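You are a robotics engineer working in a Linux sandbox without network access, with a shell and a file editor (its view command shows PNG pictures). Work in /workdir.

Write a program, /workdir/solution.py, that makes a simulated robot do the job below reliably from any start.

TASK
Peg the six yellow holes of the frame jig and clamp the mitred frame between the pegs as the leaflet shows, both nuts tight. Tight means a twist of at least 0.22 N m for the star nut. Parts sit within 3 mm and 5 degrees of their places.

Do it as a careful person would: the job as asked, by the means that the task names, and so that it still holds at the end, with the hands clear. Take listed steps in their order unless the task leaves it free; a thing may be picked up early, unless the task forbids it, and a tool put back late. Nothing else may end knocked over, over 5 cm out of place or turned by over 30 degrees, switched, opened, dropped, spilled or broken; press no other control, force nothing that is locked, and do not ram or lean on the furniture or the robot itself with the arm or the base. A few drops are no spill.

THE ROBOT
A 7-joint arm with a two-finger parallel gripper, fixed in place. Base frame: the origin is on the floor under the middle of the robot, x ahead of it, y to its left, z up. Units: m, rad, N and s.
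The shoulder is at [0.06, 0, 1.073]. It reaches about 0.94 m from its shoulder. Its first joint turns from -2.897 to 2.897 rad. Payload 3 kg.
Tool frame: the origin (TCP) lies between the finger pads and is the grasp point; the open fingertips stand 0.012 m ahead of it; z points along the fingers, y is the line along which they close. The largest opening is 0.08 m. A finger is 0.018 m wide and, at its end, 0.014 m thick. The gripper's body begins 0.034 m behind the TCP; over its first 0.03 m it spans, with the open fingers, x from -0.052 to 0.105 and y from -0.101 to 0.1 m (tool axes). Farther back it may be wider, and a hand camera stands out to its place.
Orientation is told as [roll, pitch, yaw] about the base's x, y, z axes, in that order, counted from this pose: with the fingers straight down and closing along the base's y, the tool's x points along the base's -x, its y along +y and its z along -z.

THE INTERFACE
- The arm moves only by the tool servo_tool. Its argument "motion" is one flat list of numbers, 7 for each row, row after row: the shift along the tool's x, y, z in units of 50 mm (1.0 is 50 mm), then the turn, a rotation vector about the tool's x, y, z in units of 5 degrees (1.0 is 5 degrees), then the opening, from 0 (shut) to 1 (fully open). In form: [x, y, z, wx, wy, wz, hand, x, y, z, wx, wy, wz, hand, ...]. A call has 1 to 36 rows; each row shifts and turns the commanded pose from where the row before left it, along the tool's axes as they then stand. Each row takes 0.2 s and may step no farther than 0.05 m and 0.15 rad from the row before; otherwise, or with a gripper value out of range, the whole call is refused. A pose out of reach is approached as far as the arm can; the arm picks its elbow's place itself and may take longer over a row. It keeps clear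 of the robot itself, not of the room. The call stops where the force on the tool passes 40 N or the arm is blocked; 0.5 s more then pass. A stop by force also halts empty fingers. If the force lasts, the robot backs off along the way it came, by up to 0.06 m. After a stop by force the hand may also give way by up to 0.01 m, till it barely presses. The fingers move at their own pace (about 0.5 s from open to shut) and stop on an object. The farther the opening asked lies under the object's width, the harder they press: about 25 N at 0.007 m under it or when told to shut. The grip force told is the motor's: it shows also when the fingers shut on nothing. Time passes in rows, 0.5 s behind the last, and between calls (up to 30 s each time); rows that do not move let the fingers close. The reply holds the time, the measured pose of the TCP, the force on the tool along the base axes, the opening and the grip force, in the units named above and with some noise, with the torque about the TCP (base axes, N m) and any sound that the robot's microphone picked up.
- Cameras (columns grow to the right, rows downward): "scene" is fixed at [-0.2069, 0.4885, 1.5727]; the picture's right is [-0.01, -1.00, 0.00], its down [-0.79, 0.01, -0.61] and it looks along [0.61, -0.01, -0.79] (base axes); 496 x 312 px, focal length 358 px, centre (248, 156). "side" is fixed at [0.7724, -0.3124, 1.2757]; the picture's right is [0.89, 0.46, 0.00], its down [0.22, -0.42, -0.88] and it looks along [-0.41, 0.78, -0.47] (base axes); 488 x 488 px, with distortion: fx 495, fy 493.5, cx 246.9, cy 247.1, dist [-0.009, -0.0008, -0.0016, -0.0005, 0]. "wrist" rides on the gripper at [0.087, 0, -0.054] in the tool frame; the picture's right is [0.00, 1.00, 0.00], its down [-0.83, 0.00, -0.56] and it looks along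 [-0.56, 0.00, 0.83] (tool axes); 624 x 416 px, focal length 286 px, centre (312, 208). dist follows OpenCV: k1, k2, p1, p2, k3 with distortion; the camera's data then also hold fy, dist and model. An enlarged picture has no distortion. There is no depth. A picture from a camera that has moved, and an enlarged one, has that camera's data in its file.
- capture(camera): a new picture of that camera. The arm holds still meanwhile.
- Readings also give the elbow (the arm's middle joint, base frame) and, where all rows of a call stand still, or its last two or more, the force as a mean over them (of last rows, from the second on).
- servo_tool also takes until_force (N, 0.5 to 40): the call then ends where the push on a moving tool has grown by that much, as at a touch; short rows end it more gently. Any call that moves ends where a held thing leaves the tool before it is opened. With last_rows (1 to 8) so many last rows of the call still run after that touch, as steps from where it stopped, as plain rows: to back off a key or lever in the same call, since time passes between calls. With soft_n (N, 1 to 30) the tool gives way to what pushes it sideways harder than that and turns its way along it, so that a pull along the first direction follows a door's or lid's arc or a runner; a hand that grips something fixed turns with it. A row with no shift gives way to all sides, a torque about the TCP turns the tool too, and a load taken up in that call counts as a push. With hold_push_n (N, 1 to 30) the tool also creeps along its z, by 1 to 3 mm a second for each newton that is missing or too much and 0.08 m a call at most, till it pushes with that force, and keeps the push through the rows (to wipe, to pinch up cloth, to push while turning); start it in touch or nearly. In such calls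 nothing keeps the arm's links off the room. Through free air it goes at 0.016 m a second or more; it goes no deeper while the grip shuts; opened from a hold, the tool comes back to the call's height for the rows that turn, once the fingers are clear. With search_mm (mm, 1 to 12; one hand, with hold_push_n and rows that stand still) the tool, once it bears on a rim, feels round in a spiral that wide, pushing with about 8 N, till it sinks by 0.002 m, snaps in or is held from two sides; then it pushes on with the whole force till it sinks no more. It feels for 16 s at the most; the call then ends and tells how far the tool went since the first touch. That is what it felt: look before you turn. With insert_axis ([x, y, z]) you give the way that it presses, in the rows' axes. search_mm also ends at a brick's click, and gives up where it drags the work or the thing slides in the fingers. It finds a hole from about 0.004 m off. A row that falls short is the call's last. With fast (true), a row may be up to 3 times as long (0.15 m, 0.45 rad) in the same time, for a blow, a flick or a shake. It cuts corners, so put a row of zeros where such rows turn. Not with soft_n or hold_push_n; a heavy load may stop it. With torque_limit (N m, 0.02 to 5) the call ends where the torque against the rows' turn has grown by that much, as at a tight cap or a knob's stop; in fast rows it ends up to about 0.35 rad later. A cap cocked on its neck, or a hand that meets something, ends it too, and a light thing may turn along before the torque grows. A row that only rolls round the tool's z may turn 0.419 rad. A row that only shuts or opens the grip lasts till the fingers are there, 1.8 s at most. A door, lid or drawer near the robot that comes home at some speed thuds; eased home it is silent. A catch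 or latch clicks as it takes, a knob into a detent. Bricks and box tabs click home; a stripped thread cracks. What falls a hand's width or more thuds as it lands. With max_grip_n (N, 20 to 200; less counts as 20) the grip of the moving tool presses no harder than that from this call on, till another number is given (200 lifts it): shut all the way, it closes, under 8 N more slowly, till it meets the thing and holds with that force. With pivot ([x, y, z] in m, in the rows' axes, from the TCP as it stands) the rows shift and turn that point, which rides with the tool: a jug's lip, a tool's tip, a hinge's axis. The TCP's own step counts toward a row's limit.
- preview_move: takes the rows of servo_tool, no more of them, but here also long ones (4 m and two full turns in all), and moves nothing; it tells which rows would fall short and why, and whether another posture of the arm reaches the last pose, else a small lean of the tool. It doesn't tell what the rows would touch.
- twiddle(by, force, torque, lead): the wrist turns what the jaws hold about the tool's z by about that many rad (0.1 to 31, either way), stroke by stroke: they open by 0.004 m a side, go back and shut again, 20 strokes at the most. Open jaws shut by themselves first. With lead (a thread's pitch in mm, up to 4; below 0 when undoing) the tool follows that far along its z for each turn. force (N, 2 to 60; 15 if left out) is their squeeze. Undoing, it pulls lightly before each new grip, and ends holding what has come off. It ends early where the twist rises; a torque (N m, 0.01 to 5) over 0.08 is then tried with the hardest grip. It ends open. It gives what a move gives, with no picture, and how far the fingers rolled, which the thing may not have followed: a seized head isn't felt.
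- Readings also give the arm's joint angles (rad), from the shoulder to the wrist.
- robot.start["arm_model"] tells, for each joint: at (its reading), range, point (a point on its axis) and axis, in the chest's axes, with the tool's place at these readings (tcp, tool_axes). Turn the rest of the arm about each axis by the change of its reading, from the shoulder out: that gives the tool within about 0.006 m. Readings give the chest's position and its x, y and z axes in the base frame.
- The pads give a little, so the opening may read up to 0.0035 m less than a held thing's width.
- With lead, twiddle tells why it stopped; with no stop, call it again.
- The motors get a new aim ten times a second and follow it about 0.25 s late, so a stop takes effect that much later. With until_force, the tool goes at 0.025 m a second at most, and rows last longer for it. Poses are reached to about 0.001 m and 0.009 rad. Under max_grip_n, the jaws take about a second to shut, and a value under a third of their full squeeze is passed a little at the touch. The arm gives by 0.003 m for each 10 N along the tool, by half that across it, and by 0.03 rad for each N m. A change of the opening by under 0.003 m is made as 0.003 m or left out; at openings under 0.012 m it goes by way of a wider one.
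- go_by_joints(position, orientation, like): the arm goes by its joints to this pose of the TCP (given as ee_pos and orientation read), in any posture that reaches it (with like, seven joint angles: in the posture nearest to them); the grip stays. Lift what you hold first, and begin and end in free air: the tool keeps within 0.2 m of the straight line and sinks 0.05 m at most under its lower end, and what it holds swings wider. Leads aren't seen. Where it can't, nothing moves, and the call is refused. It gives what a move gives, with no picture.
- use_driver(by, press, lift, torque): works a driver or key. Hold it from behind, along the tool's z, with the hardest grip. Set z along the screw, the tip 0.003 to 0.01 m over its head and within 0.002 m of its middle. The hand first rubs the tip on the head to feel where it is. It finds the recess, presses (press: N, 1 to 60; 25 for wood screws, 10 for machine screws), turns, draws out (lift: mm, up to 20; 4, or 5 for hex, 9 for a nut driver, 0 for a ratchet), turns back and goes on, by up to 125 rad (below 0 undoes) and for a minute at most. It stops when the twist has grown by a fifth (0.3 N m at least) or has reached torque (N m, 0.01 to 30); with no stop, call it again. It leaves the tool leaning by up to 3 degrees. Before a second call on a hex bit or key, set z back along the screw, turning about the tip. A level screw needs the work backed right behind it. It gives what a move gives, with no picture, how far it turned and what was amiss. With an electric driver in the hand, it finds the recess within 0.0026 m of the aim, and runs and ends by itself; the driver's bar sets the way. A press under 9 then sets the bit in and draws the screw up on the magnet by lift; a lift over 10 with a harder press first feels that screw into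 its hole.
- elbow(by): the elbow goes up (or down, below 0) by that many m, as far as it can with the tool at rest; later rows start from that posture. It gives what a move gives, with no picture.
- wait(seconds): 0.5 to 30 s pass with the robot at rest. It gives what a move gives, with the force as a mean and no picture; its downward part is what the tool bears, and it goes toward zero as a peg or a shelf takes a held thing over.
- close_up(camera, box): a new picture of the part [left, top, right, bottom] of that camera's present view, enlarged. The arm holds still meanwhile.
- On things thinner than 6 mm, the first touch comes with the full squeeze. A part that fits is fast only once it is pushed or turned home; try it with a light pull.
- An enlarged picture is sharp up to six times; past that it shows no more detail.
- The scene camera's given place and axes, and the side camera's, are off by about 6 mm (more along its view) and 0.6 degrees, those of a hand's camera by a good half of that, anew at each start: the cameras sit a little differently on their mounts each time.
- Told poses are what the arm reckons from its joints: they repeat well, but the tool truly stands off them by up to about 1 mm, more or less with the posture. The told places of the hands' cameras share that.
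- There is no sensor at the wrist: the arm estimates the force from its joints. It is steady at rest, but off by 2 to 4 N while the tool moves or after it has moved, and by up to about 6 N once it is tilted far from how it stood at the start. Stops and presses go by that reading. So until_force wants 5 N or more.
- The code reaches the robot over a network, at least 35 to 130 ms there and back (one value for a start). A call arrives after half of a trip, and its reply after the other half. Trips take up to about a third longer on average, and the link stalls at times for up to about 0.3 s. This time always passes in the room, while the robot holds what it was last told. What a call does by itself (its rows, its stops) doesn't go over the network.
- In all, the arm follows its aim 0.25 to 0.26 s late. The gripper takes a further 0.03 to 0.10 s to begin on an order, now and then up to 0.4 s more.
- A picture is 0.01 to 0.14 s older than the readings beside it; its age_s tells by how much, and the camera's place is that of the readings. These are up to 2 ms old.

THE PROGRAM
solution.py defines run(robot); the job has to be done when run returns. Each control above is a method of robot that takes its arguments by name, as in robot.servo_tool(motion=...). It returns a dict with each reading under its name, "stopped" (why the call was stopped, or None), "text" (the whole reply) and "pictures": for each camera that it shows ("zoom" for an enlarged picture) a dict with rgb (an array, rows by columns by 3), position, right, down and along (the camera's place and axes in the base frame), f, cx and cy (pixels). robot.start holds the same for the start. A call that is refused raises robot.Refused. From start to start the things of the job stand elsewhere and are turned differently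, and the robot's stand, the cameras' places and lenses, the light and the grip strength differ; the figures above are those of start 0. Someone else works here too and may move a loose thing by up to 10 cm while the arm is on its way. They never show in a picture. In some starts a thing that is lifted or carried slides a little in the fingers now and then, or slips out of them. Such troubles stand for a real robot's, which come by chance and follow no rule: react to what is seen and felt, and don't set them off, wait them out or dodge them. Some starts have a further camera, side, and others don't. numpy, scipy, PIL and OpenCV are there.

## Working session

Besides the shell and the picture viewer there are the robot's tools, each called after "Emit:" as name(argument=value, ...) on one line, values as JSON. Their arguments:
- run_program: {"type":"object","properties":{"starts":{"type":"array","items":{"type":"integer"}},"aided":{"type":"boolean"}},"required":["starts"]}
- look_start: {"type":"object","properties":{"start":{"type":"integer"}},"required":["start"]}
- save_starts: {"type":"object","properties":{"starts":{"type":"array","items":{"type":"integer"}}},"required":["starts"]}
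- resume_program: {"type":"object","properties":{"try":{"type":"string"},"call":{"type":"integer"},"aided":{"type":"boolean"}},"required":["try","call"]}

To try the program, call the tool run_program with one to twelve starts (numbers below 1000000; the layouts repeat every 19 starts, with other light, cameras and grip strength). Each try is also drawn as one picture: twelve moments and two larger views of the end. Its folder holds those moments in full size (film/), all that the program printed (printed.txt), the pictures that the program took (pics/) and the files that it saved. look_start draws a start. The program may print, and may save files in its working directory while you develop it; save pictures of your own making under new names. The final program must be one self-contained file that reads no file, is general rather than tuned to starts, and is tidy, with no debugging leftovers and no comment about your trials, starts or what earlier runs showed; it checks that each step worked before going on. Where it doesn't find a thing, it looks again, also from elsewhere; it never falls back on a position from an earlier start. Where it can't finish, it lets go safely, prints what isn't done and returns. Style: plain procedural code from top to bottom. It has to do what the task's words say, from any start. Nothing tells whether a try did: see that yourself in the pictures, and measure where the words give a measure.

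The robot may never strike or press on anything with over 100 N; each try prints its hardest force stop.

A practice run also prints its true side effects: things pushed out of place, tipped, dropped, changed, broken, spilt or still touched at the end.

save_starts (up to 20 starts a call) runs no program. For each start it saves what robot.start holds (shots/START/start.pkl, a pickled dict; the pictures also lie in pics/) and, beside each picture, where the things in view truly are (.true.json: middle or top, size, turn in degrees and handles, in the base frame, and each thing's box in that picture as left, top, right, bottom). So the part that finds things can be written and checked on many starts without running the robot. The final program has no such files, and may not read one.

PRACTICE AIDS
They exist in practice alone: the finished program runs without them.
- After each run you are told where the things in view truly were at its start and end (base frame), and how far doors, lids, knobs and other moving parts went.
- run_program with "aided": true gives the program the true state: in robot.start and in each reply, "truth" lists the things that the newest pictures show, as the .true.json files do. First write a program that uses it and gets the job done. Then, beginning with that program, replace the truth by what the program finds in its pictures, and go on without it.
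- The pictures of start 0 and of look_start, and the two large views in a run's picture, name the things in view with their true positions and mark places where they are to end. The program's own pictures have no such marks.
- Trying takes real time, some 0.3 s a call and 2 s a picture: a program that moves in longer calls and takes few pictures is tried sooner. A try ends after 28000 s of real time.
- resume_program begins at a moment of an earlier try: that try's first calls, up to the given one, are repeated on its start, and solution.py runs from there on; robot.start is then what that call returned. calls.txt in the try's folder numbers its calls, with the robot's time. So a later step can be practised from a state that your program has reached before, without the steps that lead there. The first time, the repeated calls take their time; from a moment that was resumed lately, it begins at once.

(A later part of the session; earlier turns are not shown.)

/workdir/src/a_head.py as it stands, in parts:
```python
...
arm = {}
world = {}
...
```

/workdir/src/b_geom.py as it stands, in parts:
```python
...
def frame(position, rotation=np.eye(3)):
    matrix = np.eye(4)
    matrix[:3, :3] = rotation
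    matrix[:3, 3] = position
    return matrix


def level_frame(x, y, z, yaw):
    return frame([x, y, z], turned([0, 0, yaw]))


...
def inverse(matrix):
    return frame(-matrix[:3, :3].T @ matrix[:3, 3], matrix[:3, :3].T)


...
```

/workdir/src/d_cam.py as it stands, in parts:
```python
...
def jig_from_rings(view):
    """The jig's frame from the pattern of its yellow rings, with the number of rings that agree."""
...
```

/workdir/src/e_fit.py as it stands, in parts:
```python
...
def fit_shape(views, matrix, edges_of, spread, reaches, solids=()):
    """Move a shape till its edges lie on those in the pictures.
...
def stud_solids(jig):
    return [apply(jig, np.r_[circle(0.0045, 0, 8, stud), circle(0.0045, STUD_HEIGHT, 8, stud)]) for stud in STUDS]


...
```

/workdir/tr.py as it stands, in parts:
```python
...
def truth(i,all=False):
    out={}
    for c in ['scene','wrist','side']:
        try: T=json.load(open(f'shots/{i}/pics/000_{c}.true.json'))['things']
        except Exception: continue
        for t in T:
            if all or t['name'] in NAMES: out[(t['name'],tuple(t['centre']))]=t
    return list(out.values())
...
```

```bash
cd /workdir; ls; ls src dev runs; cat src/a_head.py src/b_geom.py src/c_move.py
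```

```text
all_scene.png
all_wrist.png
cal0.npy
dev
pics
runs
shots
solution.py
src
start0
tr.py
v.png
v2.png
dev:
base.py
e1.py
e2.py
e3.py
e4.py
e5.py
e6.py
m1.py
m2.py
m3.py
t1.py

runs:
002_start0
003_start9
004_start0
005_start0
006_start0
007_start0
008_start0
009_start0
009_start1
009_start2
009_start3
009_start4
009_start5
009_start6
009_start7
009_start8
009_start9

src:
a_head.py
b_geom.py
c_move.py
d_cam.py
e_fit.py
"""Peg the frame jig, lay the mitred frame between the pegs and clamp it with two bridges.

Lengths are in metres. A pose is [x, y, z, roll, pitch, yaw] of the TCP in the base frame.
"""
import itertools
import math

import cv2
import numpy as np
from scipy import ndimage
from scipy.spatial.transform import Rotation

# The jig, in its own frame: origin in the middle of the plate's top, x along its long side.
PLATE_HALF = np.array([0.125, 0.100])
PLATE_HEIGHT = 0.040
YELLOW_HOLES = np.array([[-0.05, 0.075], [0.05, 0.075], [-0.1, 0.025],
                         [0.1, -0.025], [-0.05, -0.075], [0.05, -0.075]])
PLAIN_HOLES = np.array([[x, y] for x in (-0.1, -0.05, 0.0, 0.05, 0.1)
                        for y in (-0.075, -0.025, 0.025, 0.075)
                        if np.abs(YELLOW_HOLES - [x, y]).sum(1).min() > 0.01])
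RING_RADIUS = 0.0165
HOLE_RADIUS = 0.0082
STUDS = np.array([[-0.04, 0.0], [0.04, 0.0]])
STUD_HEIGHT = 0.0496

# The hand.
FINGERS_DOWN = np.diag([-1.0, 1.0, -1.0])
CAMERA_PLACE = np.array([0.0867, 0.0, -0.0531])
CAMERA_ALONG = np.array([-0.5623, 0.0, 0.8269])
FULL_OPENING = 0.08
REACH_MARGIN = 0.011
TURN_MARGIN = 0.2

arm = {}
world = {}


class Trouble(Exception):
    """A step that did not work."""


# ---------------------------------------------------------------- geometry

def wrap(angle, period=2 * math.pi):
    return (angle + period / 2) % period - period / 2


def turned(vector):
    return Rotation.from_rotvec(vector).as_matrix()


def frame(position, rotation=np.eye(3)):
    matrix = np.eye(4)
    matrix[:3, :3] = rotation
    matrix[:3, 3] = position
    return matrix


def level_frame(x, y, z, yaw):
    return frame([x, y, z], turned([0, 0, yaw]))


def nudge(step):
    return frame(step[:3], turned(step[3:]))


def inverse(matrix):
    return frame(-matrix[:3, :3].T @ matrix[:3, 3], matrix[:3, :3].T)


def apply(matrix, points):
    return np.asarray(points) @ matrix[:3, :3].T + matrix[:3, 3]


def heading(matrix):
    return math.atan2(matrix[1, 0], matrix[0, 0])


def tool_frame(pose):
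    return frame(pose[:3], Rotation.from_euler("xyz", pose[3:]).as_matrix() @ FINGERS_DOWN)


def tool_pose(matrix, near_yaw=None):
    """The pose of a tool frame, its yaw unwrapped to the middle of the wrist's range or to near_yaw."""
    pose = np.r_[matrix[:3, 3], Rotation.from_matrix(matrix[:3, :3] @ FINGERS_DOWN).as_euler("xyz")]
    if near_yaw is None:
        near_yaw = azimuth(pose) - np.mean(arm["roll_range"])
    pose[5] = near_yaw + wrap(pose[5] - near_yaw)
    return pose


def at_height(pose, z):
    return np.r_[pose[:2], z, pose[3:]]


def raised(pose, by):
    return at_height(pose, pose[2] + by)


def azimuth(point):
    return math.atan2(point[1] - arm["shoulder"][1], point[0] - arm["shoulder"][0])


def unit(vectors):
    return vectors / np.maximum(np.linalg.norm(vectors, axis=-1, keepdims=True), 1e-12)


# ---------------------------------------------------------------- moving the arm

def meet_robot(robot):
    start = robot.start
    model = start["arm_model"]
    points = np.array(model["point"])
    tcp, tool_z = np.array(model["tcp"]), np.array(model["tool_axes"])[2]
    wrist_to_tcp = tcp - points[5]
    arm.clear()
    world.clear()
    arm.update(
        robot=robot, hand=start["opening"], mount=np.eye(4), roll_range=model["range"][6],
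        shoulder=np.array(start["chest position"]) + points[0] @ np.array(start["chest axes"]),
        stretch=np.linalg.norm(points[3] - points[1]) + np.linalg.norm(points[5] - points[3]),
        hand_length=wrist_to_tcp @ tool_z, wrist_offset=np.linalg.norm(np.cross(wrist_to_tcp, tool_z)))
    note(start)
    arm["aim"] = arm["pose"].copy()


def note(reply):
    pose = np.r_[reply["ee_pos"], reply["orientation"]]
    about = azimuth(pose) - reply["joint angles"][6]
    pose[5] = about + wrap(pose[5] - about)
    arm.update(reply=reply, pose=pose, opening=reply["opening"])
    return reply


def spare_reach(pose):
    """How much farther the arm could stretch at this pose."""
    tool_z = tool_frame(pose)[:3, 2]
    wrist = pose[:3] - arm["hand_length"] * tool_z - arm["shoulder"]
    across = np.linalg.norm(np.cross(wrist, tool_z)) - arm["wrist_offset"]
    return arm["stretch"] - math.hypot(wrist @ tool_z, across)


def spare_roll(pose):
    """How far the last joint would stand from its nearer limit at this pose."""
    joint = azimuth(pose) - pose[5]
    return min(joint - arm["roll_range"][0], arm["roll_range"][1] - joint)


def reachable(pose):
    return spare_reach(pose) > REACH_MARGIN and spare_roll(pose) > TURN_MARGIN


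def rows_between(start, goal, step):
    count = max(1, math.ceil(max(np.linalg.norm(goal[:3] - start[:3]) / step,
                                 np.linalg.norm(goal[3:] - start[3:]) / 0.13)))
    frames = [tool_frame(start + (goal - start) * k / count) for k in range(count + 1)]
    rows = []
    for before, after in zip(frames, frames[1:]):
        change = inverse(before) @ after
        turn = np.degrees(Rotation.from_matrix(change[:3, :3]).as_rotvec())
        rows.append([*(change[:3, 3] / 0.05), *(turn / 5), arm["hand"] / FULL_OPENING])
    return rows


def move(*goals, hand=None, step=0.045, rest=0, pressing=False, **options):
    """Go through the poses in straight lines. Tells whether the last one was reached."""
    if hand is not None:
        arm["hand"] = float(np.clip(hand, 0, FULL_OPENING))
    path = [arm["aim"], *[np.array(goal, float) for goal in goals]]
    rows = [row for a, b in zip(path, path[1:]) for row in rows_between(a, b, step)]
    rows += [[0] * 6 + [arm["hand"] / FULL_OPENING]] * rest
    for first in range(0, len(rows), 36):
        motion = [float(value) for row in rows[first:first + 36] for value in row]
        reply = note(arm["robot"].servo_tool(motion=motion, **options))
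        if reply["stopped"] or "out of reach" in reply["text"]:
            arm["aim"] = aim_after_stop(path)
            return False
    error = arm["pose"] - path[-1]
    astray = np.linalg.norm(error[:3]) > 0.004 or np.linalg.norm(error[3:]) > 0.03
    arm["aim"] = path[-1] + (0 if pressing else 1 if astray else 0.25) * error
    return pressing or not astray


def aim_after_stop(path):
    """After a stop on a straight way the commanded pose lies on that way, beside the tool."""
    way = path[-1] - path[0]
    if len(path) == 2 and np.linalg.norm(way[:3]) > 1e-4:
        aim = path[0] + way * ((arm["pose"] - path[0])[:3] @ way[:3]) / (way[:3] @ way[:3])
        error = arm["pose"] - aim
        if np.linalg.norm(error[:3]) < 0.003 and np.linalg.norm(error[3:]) < 0.02:
            return aim
    return arm["pose"].copy()


def set_fingers(opening):
    move(hand=opening, rest=1, pressing=True)
```

```bash
cd /workdir; cat src/d_cam.py src/e_fit.py; cat dev/e6.py dev/t1.py tr.py
```

```text
# ---------------------------------------------------------------- pictures

def view_of(picture, on_hand):
    """A picture without distortion, with its camera as a frame (x right, y down, z along)."""
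    rgb, f = np.ascontiguousarray(picture["rgb"]), float(picture["f"])
    centre = np.array([picture["cx"], picture["cy"]], float) - 0.5
    if picture.get("dist") is not None and picture.get("model", "radial") == "radial":
        lens = np.array([[f, 0, centre[0]], [0, picture.get("fy", f), centre[1]], [0, 0, 1]])
        plain = np.array([[f, 0, centre[0]], [0, f, centre[1]], [0, 0, 1]])
        rgb = cv2.undistort(rgb, lens, np.array(picture["dist"], float), None, plain)
    axes = Rotation.from_matrix(np.array([picture[k] for k in ("right", "down", "along")]).T).as_matrix()
    told = frame(picture["position"], axes)
    return dict(rgb=rgb, f=f, centre=centre, told=told, on_hand=on_hand, opening=arm["opening"],
                camera=told @ arm["mount"] if on_hand else told, tool=tool_frame(arm["pose"]))


def capture(camera="wrist"):
    return view_of(arm["robot"].capture(camera=camera)["pictures"][camera], camera == "wrist")


def project(view, points):
    local = apply(inverse(view["camera"]), points)
    return local[..., :2] / np.maximum(local[..., 2:], 1e-3) * view["f"] + view["centre"]


def on_plane(view, pixels, z):
    """Where the rays through these pixels meet the level plane at height z."""
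    pixels = np.asarray(pixels, float)
    rays = np.concatenate([(pixels - view["centre"]) / view["f"], np.ones(pixels.shape[:-1] + (1,))], -1)
    rays = rays @ view["camera"][:3, :3].T
    origin = view["camera"][:3, 3]
    return origin + rays * (z - origin[2]) / np.minimum(rays[..., 2:], -1e-3)


def sample(image, pixels, outside=0):
    """Bilinear samples of an image at an array of pixels of any shape."""
    flat = np.clip(pixels.reshape(-1, 2), -1e4, 1e4).astype(np.float32)
    padded = np.concatenate([flat, np.zeros((-len(flat) % 512 + 512, 2), np.float32)]).reshape(-1, 512, 2)
    values = cv2.remap(image, padded, None, cv2.INTER_LINEAR, borderValue=(outside,) * 4)
    return values.reshape(-1, *image.shape[2:])[:len(flat)].reshape(pixels.shape[:-1] + image.shape[2:])


def viewpoint(target, distance, yaw, pitches):
    """The first reachable pose, by these pitches, from which the hand camera looks at the target."""
    for pitch in pitches:
        axes = tool_frame([0, 0, 0, 0, pitch, yaw])[:3, :3]
        pose = tool_pose(frame(target - axes @ (CAMERA_ALONG * distance + CAMERA_PLACE), axes))
        if reachable(pose):
            return pose
    return None


def yellowness(view):
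    if "yellow" not in view:
        rgb = view["rgb"].astype(np.float32)
        view["yellow"] = (np.minimum(rgb[..., 0], 1.25 * rgb[..., 1]) - rgb[..., 2]) / (rgb.max(2) + 25)
    return view["yellow"]


def ring_centres(view):
    """Pixels in the middle of yellow blobs that have a dark hole."""
    yellow = cv2.GaussianBlur(yellowness(view), (0, 0), 0.6)
    red = view["rgb"][..., 0].astype(np.float32)
    yellow = yellow * (view["rgb"][..., 1] > 0.62 * red)
    found = []
    for level in (0.55, 0.47, 0.4, 0.33, 0.26):
        outlines, tree = cv2.findContours((yellow > level).astype(np.uint8), cv2.RETR_CCOMP, cv2.CHAIN_APPROX_NONE)
        for outline, links in zip(outlines, tree[0] if outlines else []):
            if links[3] >= 0 or links[2] < 0 or not 12 <= len(outline) <= 400:
                continue
            centre, size, _ = cv2.fitEllipse(outline)
            oval = abs(cv2.contourArea(outline) / (math.pi / 4 * size[0] * size[1] + 1e-6) - 1) < 0.12
            middle = np.array([centre])
            if oval and sample(red, middle)[0] < 0.65 * sample(red, outline[:, 0]).mean() \
                    and all(np.hypot(*(middle[0] - other)) > 3 for other in found):
                found.append(middle[0])
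    return np.array(found).reshape(-1, 2)


def jig_from_rings(view):
    """The jig's frame from the pattern of its yellow rings, with the number of rings that agree."""
    eye = view["camera"][:3, 3]
    depth = eye[2] - (arm["shoulder"][2] - 0.3)
    spots = (on_plane(view, ring_centres(view), eye[2] - depth) - eye)[:, :2] @ [1, 1j]
    pattern = YELLOW_HOLES @ [1, 1j]
    best, best_score = (None, 0), 0
    for (a, b), (i, j) in itertools.product(itertools.combinations(spots[:40], 2),
                                            itertools.permutations(range(6), 2)):
        factor = (b - a) / (pattern[j] - pattern[i])
        if not 0.6 < abs(factor) < 1.6:
            continue
        misses = np.abs((a + (pattern - pattern[i]) * factor)[:, None] - spots)
        agree = misses.min(1) < 0.009
        score = agree.sum() - misses.min(1)[agree].sum() * 10
        if agree.sum() >= 4 and score > best_score:
            factor, middle = np.linalg.lstsq(np.c_[pattern[agree], np.ones(agree.sum())],
                                             spots[misses.argmin(1)[agree]], rcond=None)[0]
            origin = eye + np.array([middle.real, middle.imag, -depth]) / abs(factor)
            facing = azimuth(origin) - math.pi / 2
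            best = level_frame(*origin, facing + wrap(np.angle(factor) - facing, math.pi)), agree.sum()
            best_score = score
    return best


# ---------------------------------------------------------------- fitting shapes to pictures
# An edge sample is a row of seven: its point, its direction, and 1 if the picture is brighter on
# its left (seen from above), -1 if darker, 0 if that is not known.

def line_edges(a, b, side=0, spacing=0.002, trim=0.0015):
    a, b = np.asarray(a, float), np.asarray(b, float)
    length = np.linalg.norm(b - a)
    along = np.linspace(trim, length - trim, max(2, int(length / spacing)))[:, None]
    return np.c_[a + along * (b - a) / length, np.tile([*((b - a) / length), side], (len(along), 1))]


def circle(radius, z=0.0, count=16, centre=(0, 0)):
    angles = np.arange(count) * 2 * math.pi / count
    return np.c_[centre[0] + radius * np.cos(angles), centre[1] + radius * np.sin(angles), np.full(count, z)]


def circle_edges(radius, z, side, count=36, centre=(0, 0)):
    outward = circle(1, 0, count)
    return np.c_[circle(radius, z, count, centre), -outward[:, 1], outward[:, 0], outward[:, 2], np.full(count, side)]


def box_corners(x, y, z):
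    return np.array(list(itertools.product(x, y, z)), float)


def finger_solids(tool, opening):
    half = opening / 2
    tip = box_corners((-0.0095, 0.0095), (half, half + 0.015), (0.0125, -0.008))
    root = box_corners((-0.011, 0.011), (half, half + 0.028), (-0.04,))
    return [apply(tool, np.r_[tip, root] * [1, side, 1]) for side in (1, -1)]


def covered(view, solids, margin=3):
    """The mask of the picture that the fingers and these convex solids cover."""
    mask = np.zeros(view["rgb"].shape[:2], np.uint8)
    if view["on_hand"]:
        solids = [*solids, *finger_solids(view["tool"], view["opening"] - 0.002)]
    for solid in solids:
        ahead = apply(inverse(view["camera"]), solid)[:, 2] > 0.004
        if ahead.sum() >= 3:
            pixels = np.clip(project(view, solid[ahead]), -3000, 3000)
            cv2.fillConvexPoly(mask, cv2.convexHull(pixels.round().astype(np.int32)), 1)
    mask[[0, -1]] = mask[:, [0, -1]] = 1
    return cv2.dilate(mask, cv2.getStructuringElement(cv2.MORPH_ELLIPSE, (2 * margin + 1,) * 2))


def edge_image(view):
    """Brightness and two colour channels, scaled so that edges in the shade count as well."""
    if "edges" not in view:
        red, green, blue = np.log(view["rgb"].astype(np.float32) + 25).transpose(2, 0, 1)
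        view["edges"] = np.dstack([(red + green + blue) / 3, red - blue, 2 * green - red - blue])
    return view["edges"]


def trace(view, matrix, edges, hidden, reach):
    """Look across each visible edge sample for the edge in the picture."""
    pixels = project(view, apply(matrix, edges[:, :3]))
    keep = sample(hidden, pixels, 1) == 0
    edges, pixels = edges[keep], pixels[keep]
    along = unit(project(view, apply(matrix, edges[:, :3] + 1e-4 * edges[:, 3:6])) - pixels)
    left = np.c_[along[:, 1], -along[:, 0]]
    offsets = np.arange(-reach - 2, reach + 2.1, 0.5)
    grid = pixels[:, None] + offsets[:, None] * left[:, None]
    profile = sum(sample(edge_image(view), grid + k * along[:, None]) for k in (-1, 0, 1)) / 3
    slope = ndimage.gaussian_filter1d(profile, 1.3, axis=1, order=1) * 2
    strength = np.linalg.norm(slope, axis=2)
    signed = (slope[..., 0] + 0.5 * slope[..., 1]) * edges[:, 6:]
    strength = np.where(edges[:, 6:] == 0, strength, np.maximum(signed, 0))
    strength[sample(hidden, grid, 1) > 0] = 0
    before, middle, after = strength[:, 3:-5], strength[:, 4:-4], strength[:, 5:-3]
    peaks = np.where((middle > before) & (middle >= after), middle, 0)
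    best = (np.sqrt(peaks) * np.exp(-0.7 * (offsets[4:-4] / reach) ** 2)).argmax(1)
    pick = np.arange(len(best)), best
    bend = np.minimum(before[pick] - 2 * middle[pick] + after[pick], -1e-6)
    shift = offsets[4:-4][best] + 0.5 * np.clip(0.5 * (before[pick] - after[pick]) / bend, -0.5, 0.5)
    weight = np.clip((peaks[pick] - 0.012) / 0.04, 0, 1)
    return dict(view=view, points=edges[:, :3], target=pixels + shift[:, None] * left, left=left, weight=weight)


def misses(traced, matrix, camera=None):
    view = traced["view"] if camera is None else dict(traced["view"], camera=camera)
    return ((project(view, apply(matrix, traced["points"])) - traced["target"]) * traced["left"]).sum(1)


def solve(residuals, weight, spread, start, scale):
    """Robust Gauss-Newton for parameters that are expected within the given spread of zero."""
    values, spread = start.copy(), np.asarray(spread, float)
    for _ in range(4):
        now = residuals(values)
        slopes = np.array([(residuals(values + 1e-5 * step) - now) / 1e-5 for step in np.eye(len(values))])
        trust = weight / (1 + (now / scale) ** 2) ** 1.5 / scale ** 2
        normal = (slopes * trust) @ slopes.T + np.diag(spread ** -2)
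        values = values - np.linalg.solve(normal, (slopes * trust) @ now + values / spread ** 2)
    return values


def fit_shape(views, matrix, edges_of, spread, reaches, solids=()):
    """Move a shape till its edges lie on those in the pictures.

    Gives its frame, the share of its visible edge that the pictures bear out, and the number of visible samples.
    """
    hidden = [covered(view, solids) for view in views]
    step = np.zeros(6)
    for reach in reaches:
        now = matrix @ nudge(step)
        traces = [trace(view, now, edges_of(apply(inverse(now), view["camera"][:3, 3])), mask, reach)
                  for view, mask in zip(views, hidden)]
        weight = np.concatenate([traced["weight"] for traced in traces])
        if len(weight) < 8:
            return matrix, 0.0, len(weight)

        def residuals(values):
            moved = matrix @ nudge(values)
            return np.concatenate([misses(traced, moved) for traced in traces])

        step = solve(residuals, weight, spread, step, max(0.7, reach / 3))
    return matrix @ nudge(step), float((weight * (np.abs(residuals(step)) < 1.0)).mean()), len(weight)


def jig_edges(_eye):
    rings = [circle_edges(RING_RADIUS, 0, 1, 48, hole) for hole in YELLOW_HOLES]
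    holes = [circle_edges(HOLE_RADIUS, -0.001, -1, 20, hole) for hole in PLAIN_HOLES]
    return np.concatenate(rings + holes)


def stud_solids(jig):
    return [apply(jig, np.r_[circle(0.0045, 0, 8, stud), circle(0.0045, STUD_HEIGHT, 8, stud)]) for stud in STUDS]


def calibrate(views, jig):
    """The jig's frame and the hand camera's true seat on its mount, from pictures of the empty jig."""
    seen = []
    for view in views:
        guess, rings = jig_from_rings(view)
        if rings >= 5 and np.linalg.norm(guess[:3, 3] - jig[:3, 3]) < 0.05:
            guess = guess @ nudge([0, 0, 0, 0, 0, math.pi * (abs(wrap(heading(guess) - heading(jig))) > 1.5)])
            solids = stud_solids(guess)
            fitted, support, _ = fit_shape([view], guess, jig_edges, [0.01] * 3 + [0.02] * 3, (5, 3, 2), solids)
            if support > 0.6:
                seen.append(trace(view, fitted, jig_edges(None), covered(view, solids), 2))
    if len(seen) < 3:
        raise Trouble("the jig does not show clearly in the hand camera")

    def frames(values):
        return jig @ nudge([*values[:3], 0, 0, values[3]]), nudge(values[4:])

    def residuals(values):
        moved, mount = frames(values)
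        return np.concatenate([misses(traced, moved, traced["view"]["told"] @ mount) for traced in seen])

    values, weight = np.zeros(10), np.concatenate([traced["weight"] for traced in seen])
    for scale in (30, 8, 2, 0.7):
        values = solve(residuals, weight, [0.1] * 4 + [0.004] * 3 + [0.008] * 3, values, scale)
    return frames(values)

import pickle
def run(robot):
    meet_robot(robot)
    jig=max((jig_from_rings(view_of(p,c=='wrist')) for c,p in robot.start['pictures'].items()),key=lambda x:x[1])[0]
    views=[]
    yaw=heading(jig)+math.pi/2
    P=(0.45,0.35,0.25,0.15,0.05,-0.05,-0.15,-0.25,-0.35)
    for x,y,d,dy,ps in [(0,0,0.30,0,P[1:]),(0.25,-0.06,0.36,0,P[1:]),(0.25,0.15,0.34,0,P[4:]),(0.0,0.15,0.34,0,P[4:]),(-0.28,0.15,0.34,0,P[4:]),(-0.28,-0.06,0.36,0,P[1:]),(-0.05,0,0.3,-1.3,P[3:]),(0.05,0,0.3,1.5,P[3:])]:
        pose=viewpoint(apply(jig,[x,y,-0.03]),d,yaw+dy,ps)
        ok=move(pose,hand=0.08,rest=1);print(ok,pose.round(3),(arm['pose']-pose).round(4),arm['reply']['joint angles'])
        views.append(capture())
    pickle.dump(dict(views=views,jig=jig,truth=robot.start.get('truth'),arm={k:v for k,v in arm.items() if k not in('robot','reply')}),open('survey.pkl','wb'))
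    J,M=calibrate(views,jig);print(J[:3,3],heading(J),M[:3,3],Rotation.from_matrix(M[:3,:3]).as_rotvec())
import sys,pickle,time,glob;sys.path.insert(0,'.')
for f in sorted(glob.glob('src/[a-d]_*.py')): exec(open(f).read())
from tr import truth
class Rb: pass
np.set_printoptions(suppress=True,linewidth=200)
for i in range(19):
    r=Rb();r.start=pickle.load(open(f'shots/{i}/start.pkl','rb'));meet_robot(r)
    T=truth(i);P=np.array([t['centre'] for t in T if 'peg' in t['name']]);yaw=[t['yaw'] for t in T if 'peg' in t['name']][0]
    K=level_frame(*P.mean(0)[:2],0,np.radians(yaw));print(i,end=' ')
    for c,p in r.start['pictures'].items():
        v=view_of(p,c=='wrist');J,n=jig_from_rings(v)
        print(c,len(ring_centres(v)),n,None if J is None else (((inverse(K)@J)[:3,3]*1000).round(),round(np.degrees(heading(inverse(K)@J)),1)),end=' ')
    print()
print(arm['stretch'],arm['hand_length'],arm['wrist_offset'])
import json,numpy as np
NAMES=('locating peg','long mitred tube','short mitred tube','clamp bridge','star nut')
def truth(i,all=False):
    out={}
    for c in ['scene','wrist','side']:
        try: T=json.load(open(f'shots/{i}/pics/000_{c}.true.json'))['things']
        except Exception: continue
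        for t in T:
            if all or t['name'] in NAMES: out[(t['name'],tuple(t['centre']))]=t
    return list(out.values())
if __name__=='__main__':
  oth={}
  for i in range(19):
    T=truth(i)
    P=np.array([t['centre'] for t in T if 'peg' in t['name']]);yaw=[t['yaw'] for t in T if 'peg' in t['name']][0]
    c=P.mean(0); a=np.radians(yaw); R=np.array([[np.cos(a),np.sin(a)],[-np.sin(a),np.cos(a)]])
    print(i,len(T),'rack',c.round(3),yaw,'robot',(R@(np.array([0.06,0])-c[:2])).round(3),end=' ')
    print(' '.join(f"{t['name'][:2]}{tuple((R@(np.array(t['centre'])-c)[:2]*1000).round().astype(int).tolist())}@{(t['yaw']-yaw+180)%360-180:.0f}".replace(', ',',') for t in T if 'peg' not in t['name']), len({(t['name'],tuple(t['size']),t['tilt']) for t in T}))
    for t in truth(i,True):
        if t['name'] not in NAMES: oth.setdefault(t['name'],set()).add((tuple((R@(np.array(t['centre'])-c)[:2]*100).round().astype(int).tolist()),t['centre'][2],str(t.get('size'))))
  for k,v in oth.items(): print(k,list(v)[:4])
```

```bash
cd /workdir; cat > dev/lib.py <<'EOF'
import sys,pickle,time,glob,json;sys.path.insert(0,'/workdir')
for f in sorted(glob.glob('/workdir/src/[a-y]_*.py')): exec(compile(open(f).read(),f,'exec'))
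from tr import truth
np.set_printoptions(suppress=True,linewidth=200)
def load_survey(i):
    p=sorted(glob.glob(f'/workdir/runs/*_start{i}/survey.pkl'))[-1]
    d=pickle.load(open(p,'rb'));arm.clear();world.clear();arm.update(d['arm']);return d
def true_jig(i):
    T=truth(i%19);P=np.array([t['centre'] for t in T if 'peg' in t['name']]);yaw=[t['yaw'] for t in T if 'peg' in t['name']][0]
    K=level_frame(*P.mean(0)[:2],0,np.radians(yaw));return K@frame([0.195,0.02,0.78])
def save(name,img): cv2.imwrite(name,np.ascontiguousarray(img[...,::-1]))
def tile(ims,cols):
    h=max(i.shape[0] for i in ims);w=max(i.shape[1] for i in ims);rows=-(-len(ims)//cols)
    out=np.zeros((rows*h,cols*w,3),np.uint8)
    for k,i in enumerate(ims): out[k//cols*h:k//cols*h+i.shape[0],k%cols*w:k%cols*w+i.shape[1]]=i
    return out
EOF
cat > dev/t2.py <<'EOF'
exec(open('dev/lib.py').read())
d=load_survey(3);save('v.png',tile([v['rgb'] for v in d['views']],3))
for i in range(10):
    d=load_survey(i);K=true_jig(i);print(i,end=' ')
    for v in d['views']:
        g,n=jig_from_rings(v)
        if n>=5:
            F,s,c=fit_shape([v],g,jig_edges,[0.01]*3+[0.02]*3,(5,3,2),stud_solids(g))
            E=inverse(K)@F
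            print(n,round(s,2),(E[:3,3]*1000).round(1),end=' | ')
        else: print(n,end=' | ')
    print()
EOF
python dev/t2.py
```

```text
0 6 0.9 [ 1.8 -3.9  1.9] | 4 | 0 | 4 | 0 | 0 | 6 0.85 [-3.2 -2.5  0.9] | 6 0.98 [4.2 1.1 0.3] | 
1 6 0.97 [0.7 2.2 7.3] | 4 | 0 | 4 | 0 | 4 | 6 0.98 [ 0.4 -0.2  7.7] | 6 0.99 [-0.5  1.   7.9] | 
2 6 0.96 [ 3.5 -3.3  2.3] | 4 | 0 | 4 | 0 | 4 | 6 0.92 [-0.8 -3.2  2.4] | 6 0.97 [5.  0.7 1.5] | 
3 6 0.73 [1.2 3.8 8.6] | 5 0.62 [ 3.8  4.4 10. ] | 0 | 4 | 0 | 5 0.56 [2.4 1.9 6.6] | 6 0.6 [2.8 1.1 9.2] | 6 0.65 [0.2 0.  8.7] | 
4 6 0.99 [-1.7 -3.   3.1] | 4 | 0 | 4 | 0 | 5 0.99 [-2.6 -3.   0.5] | 6 1.0 [-4.4  2.3  2.3] | 6 1.0 [ 4.6 -2.2  2.5] | 
5 6 1.0 [-3.2 -4.5  3.5] | 4 | 0 | 4 | 0 | 0 | 6 1.0 [-5.2  2.4  2. ] | 6 1.0 [ 5.1 -4.6  2.1] | 
6 6 0.98 [-0.2  0.9 -3.3] | 4 | 0 | 4 | 0 | 5 0.99 [ 0.4 -0.  -3.9] | 6 0.96 [ 1.7  0.5 -2.8] | 6 0.99 [-1.6  0.4 -3.1] | 
7 6 0.88 [1.9 2.1 2.7] | 4 | 0 | 4 | 0 | 5 0.75 [1.8 2.9 1.8] | 6 0.8 [ 2.  -0.7  3.4] | 6 0.9 [-0.8  1.1  2.5] | 
8 6 0.99 [ 0.9 -4.7 -0.8] | 4 | 0 | 4 | 0 | 4 | 6 1.0 [-3.6 -1.6 -2.2] | 6 1.0 [ 4.5 -0.2 -2.3] | 
9 6 0.95 [-2.1 -2.9 -3.8] | 4 | 0 | 4 | 0 | 4 | 6 0.85 [-1.8  1.1 -4.1] | 6 0.95 [ 1.1 -3.2 -4. ] | 
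```

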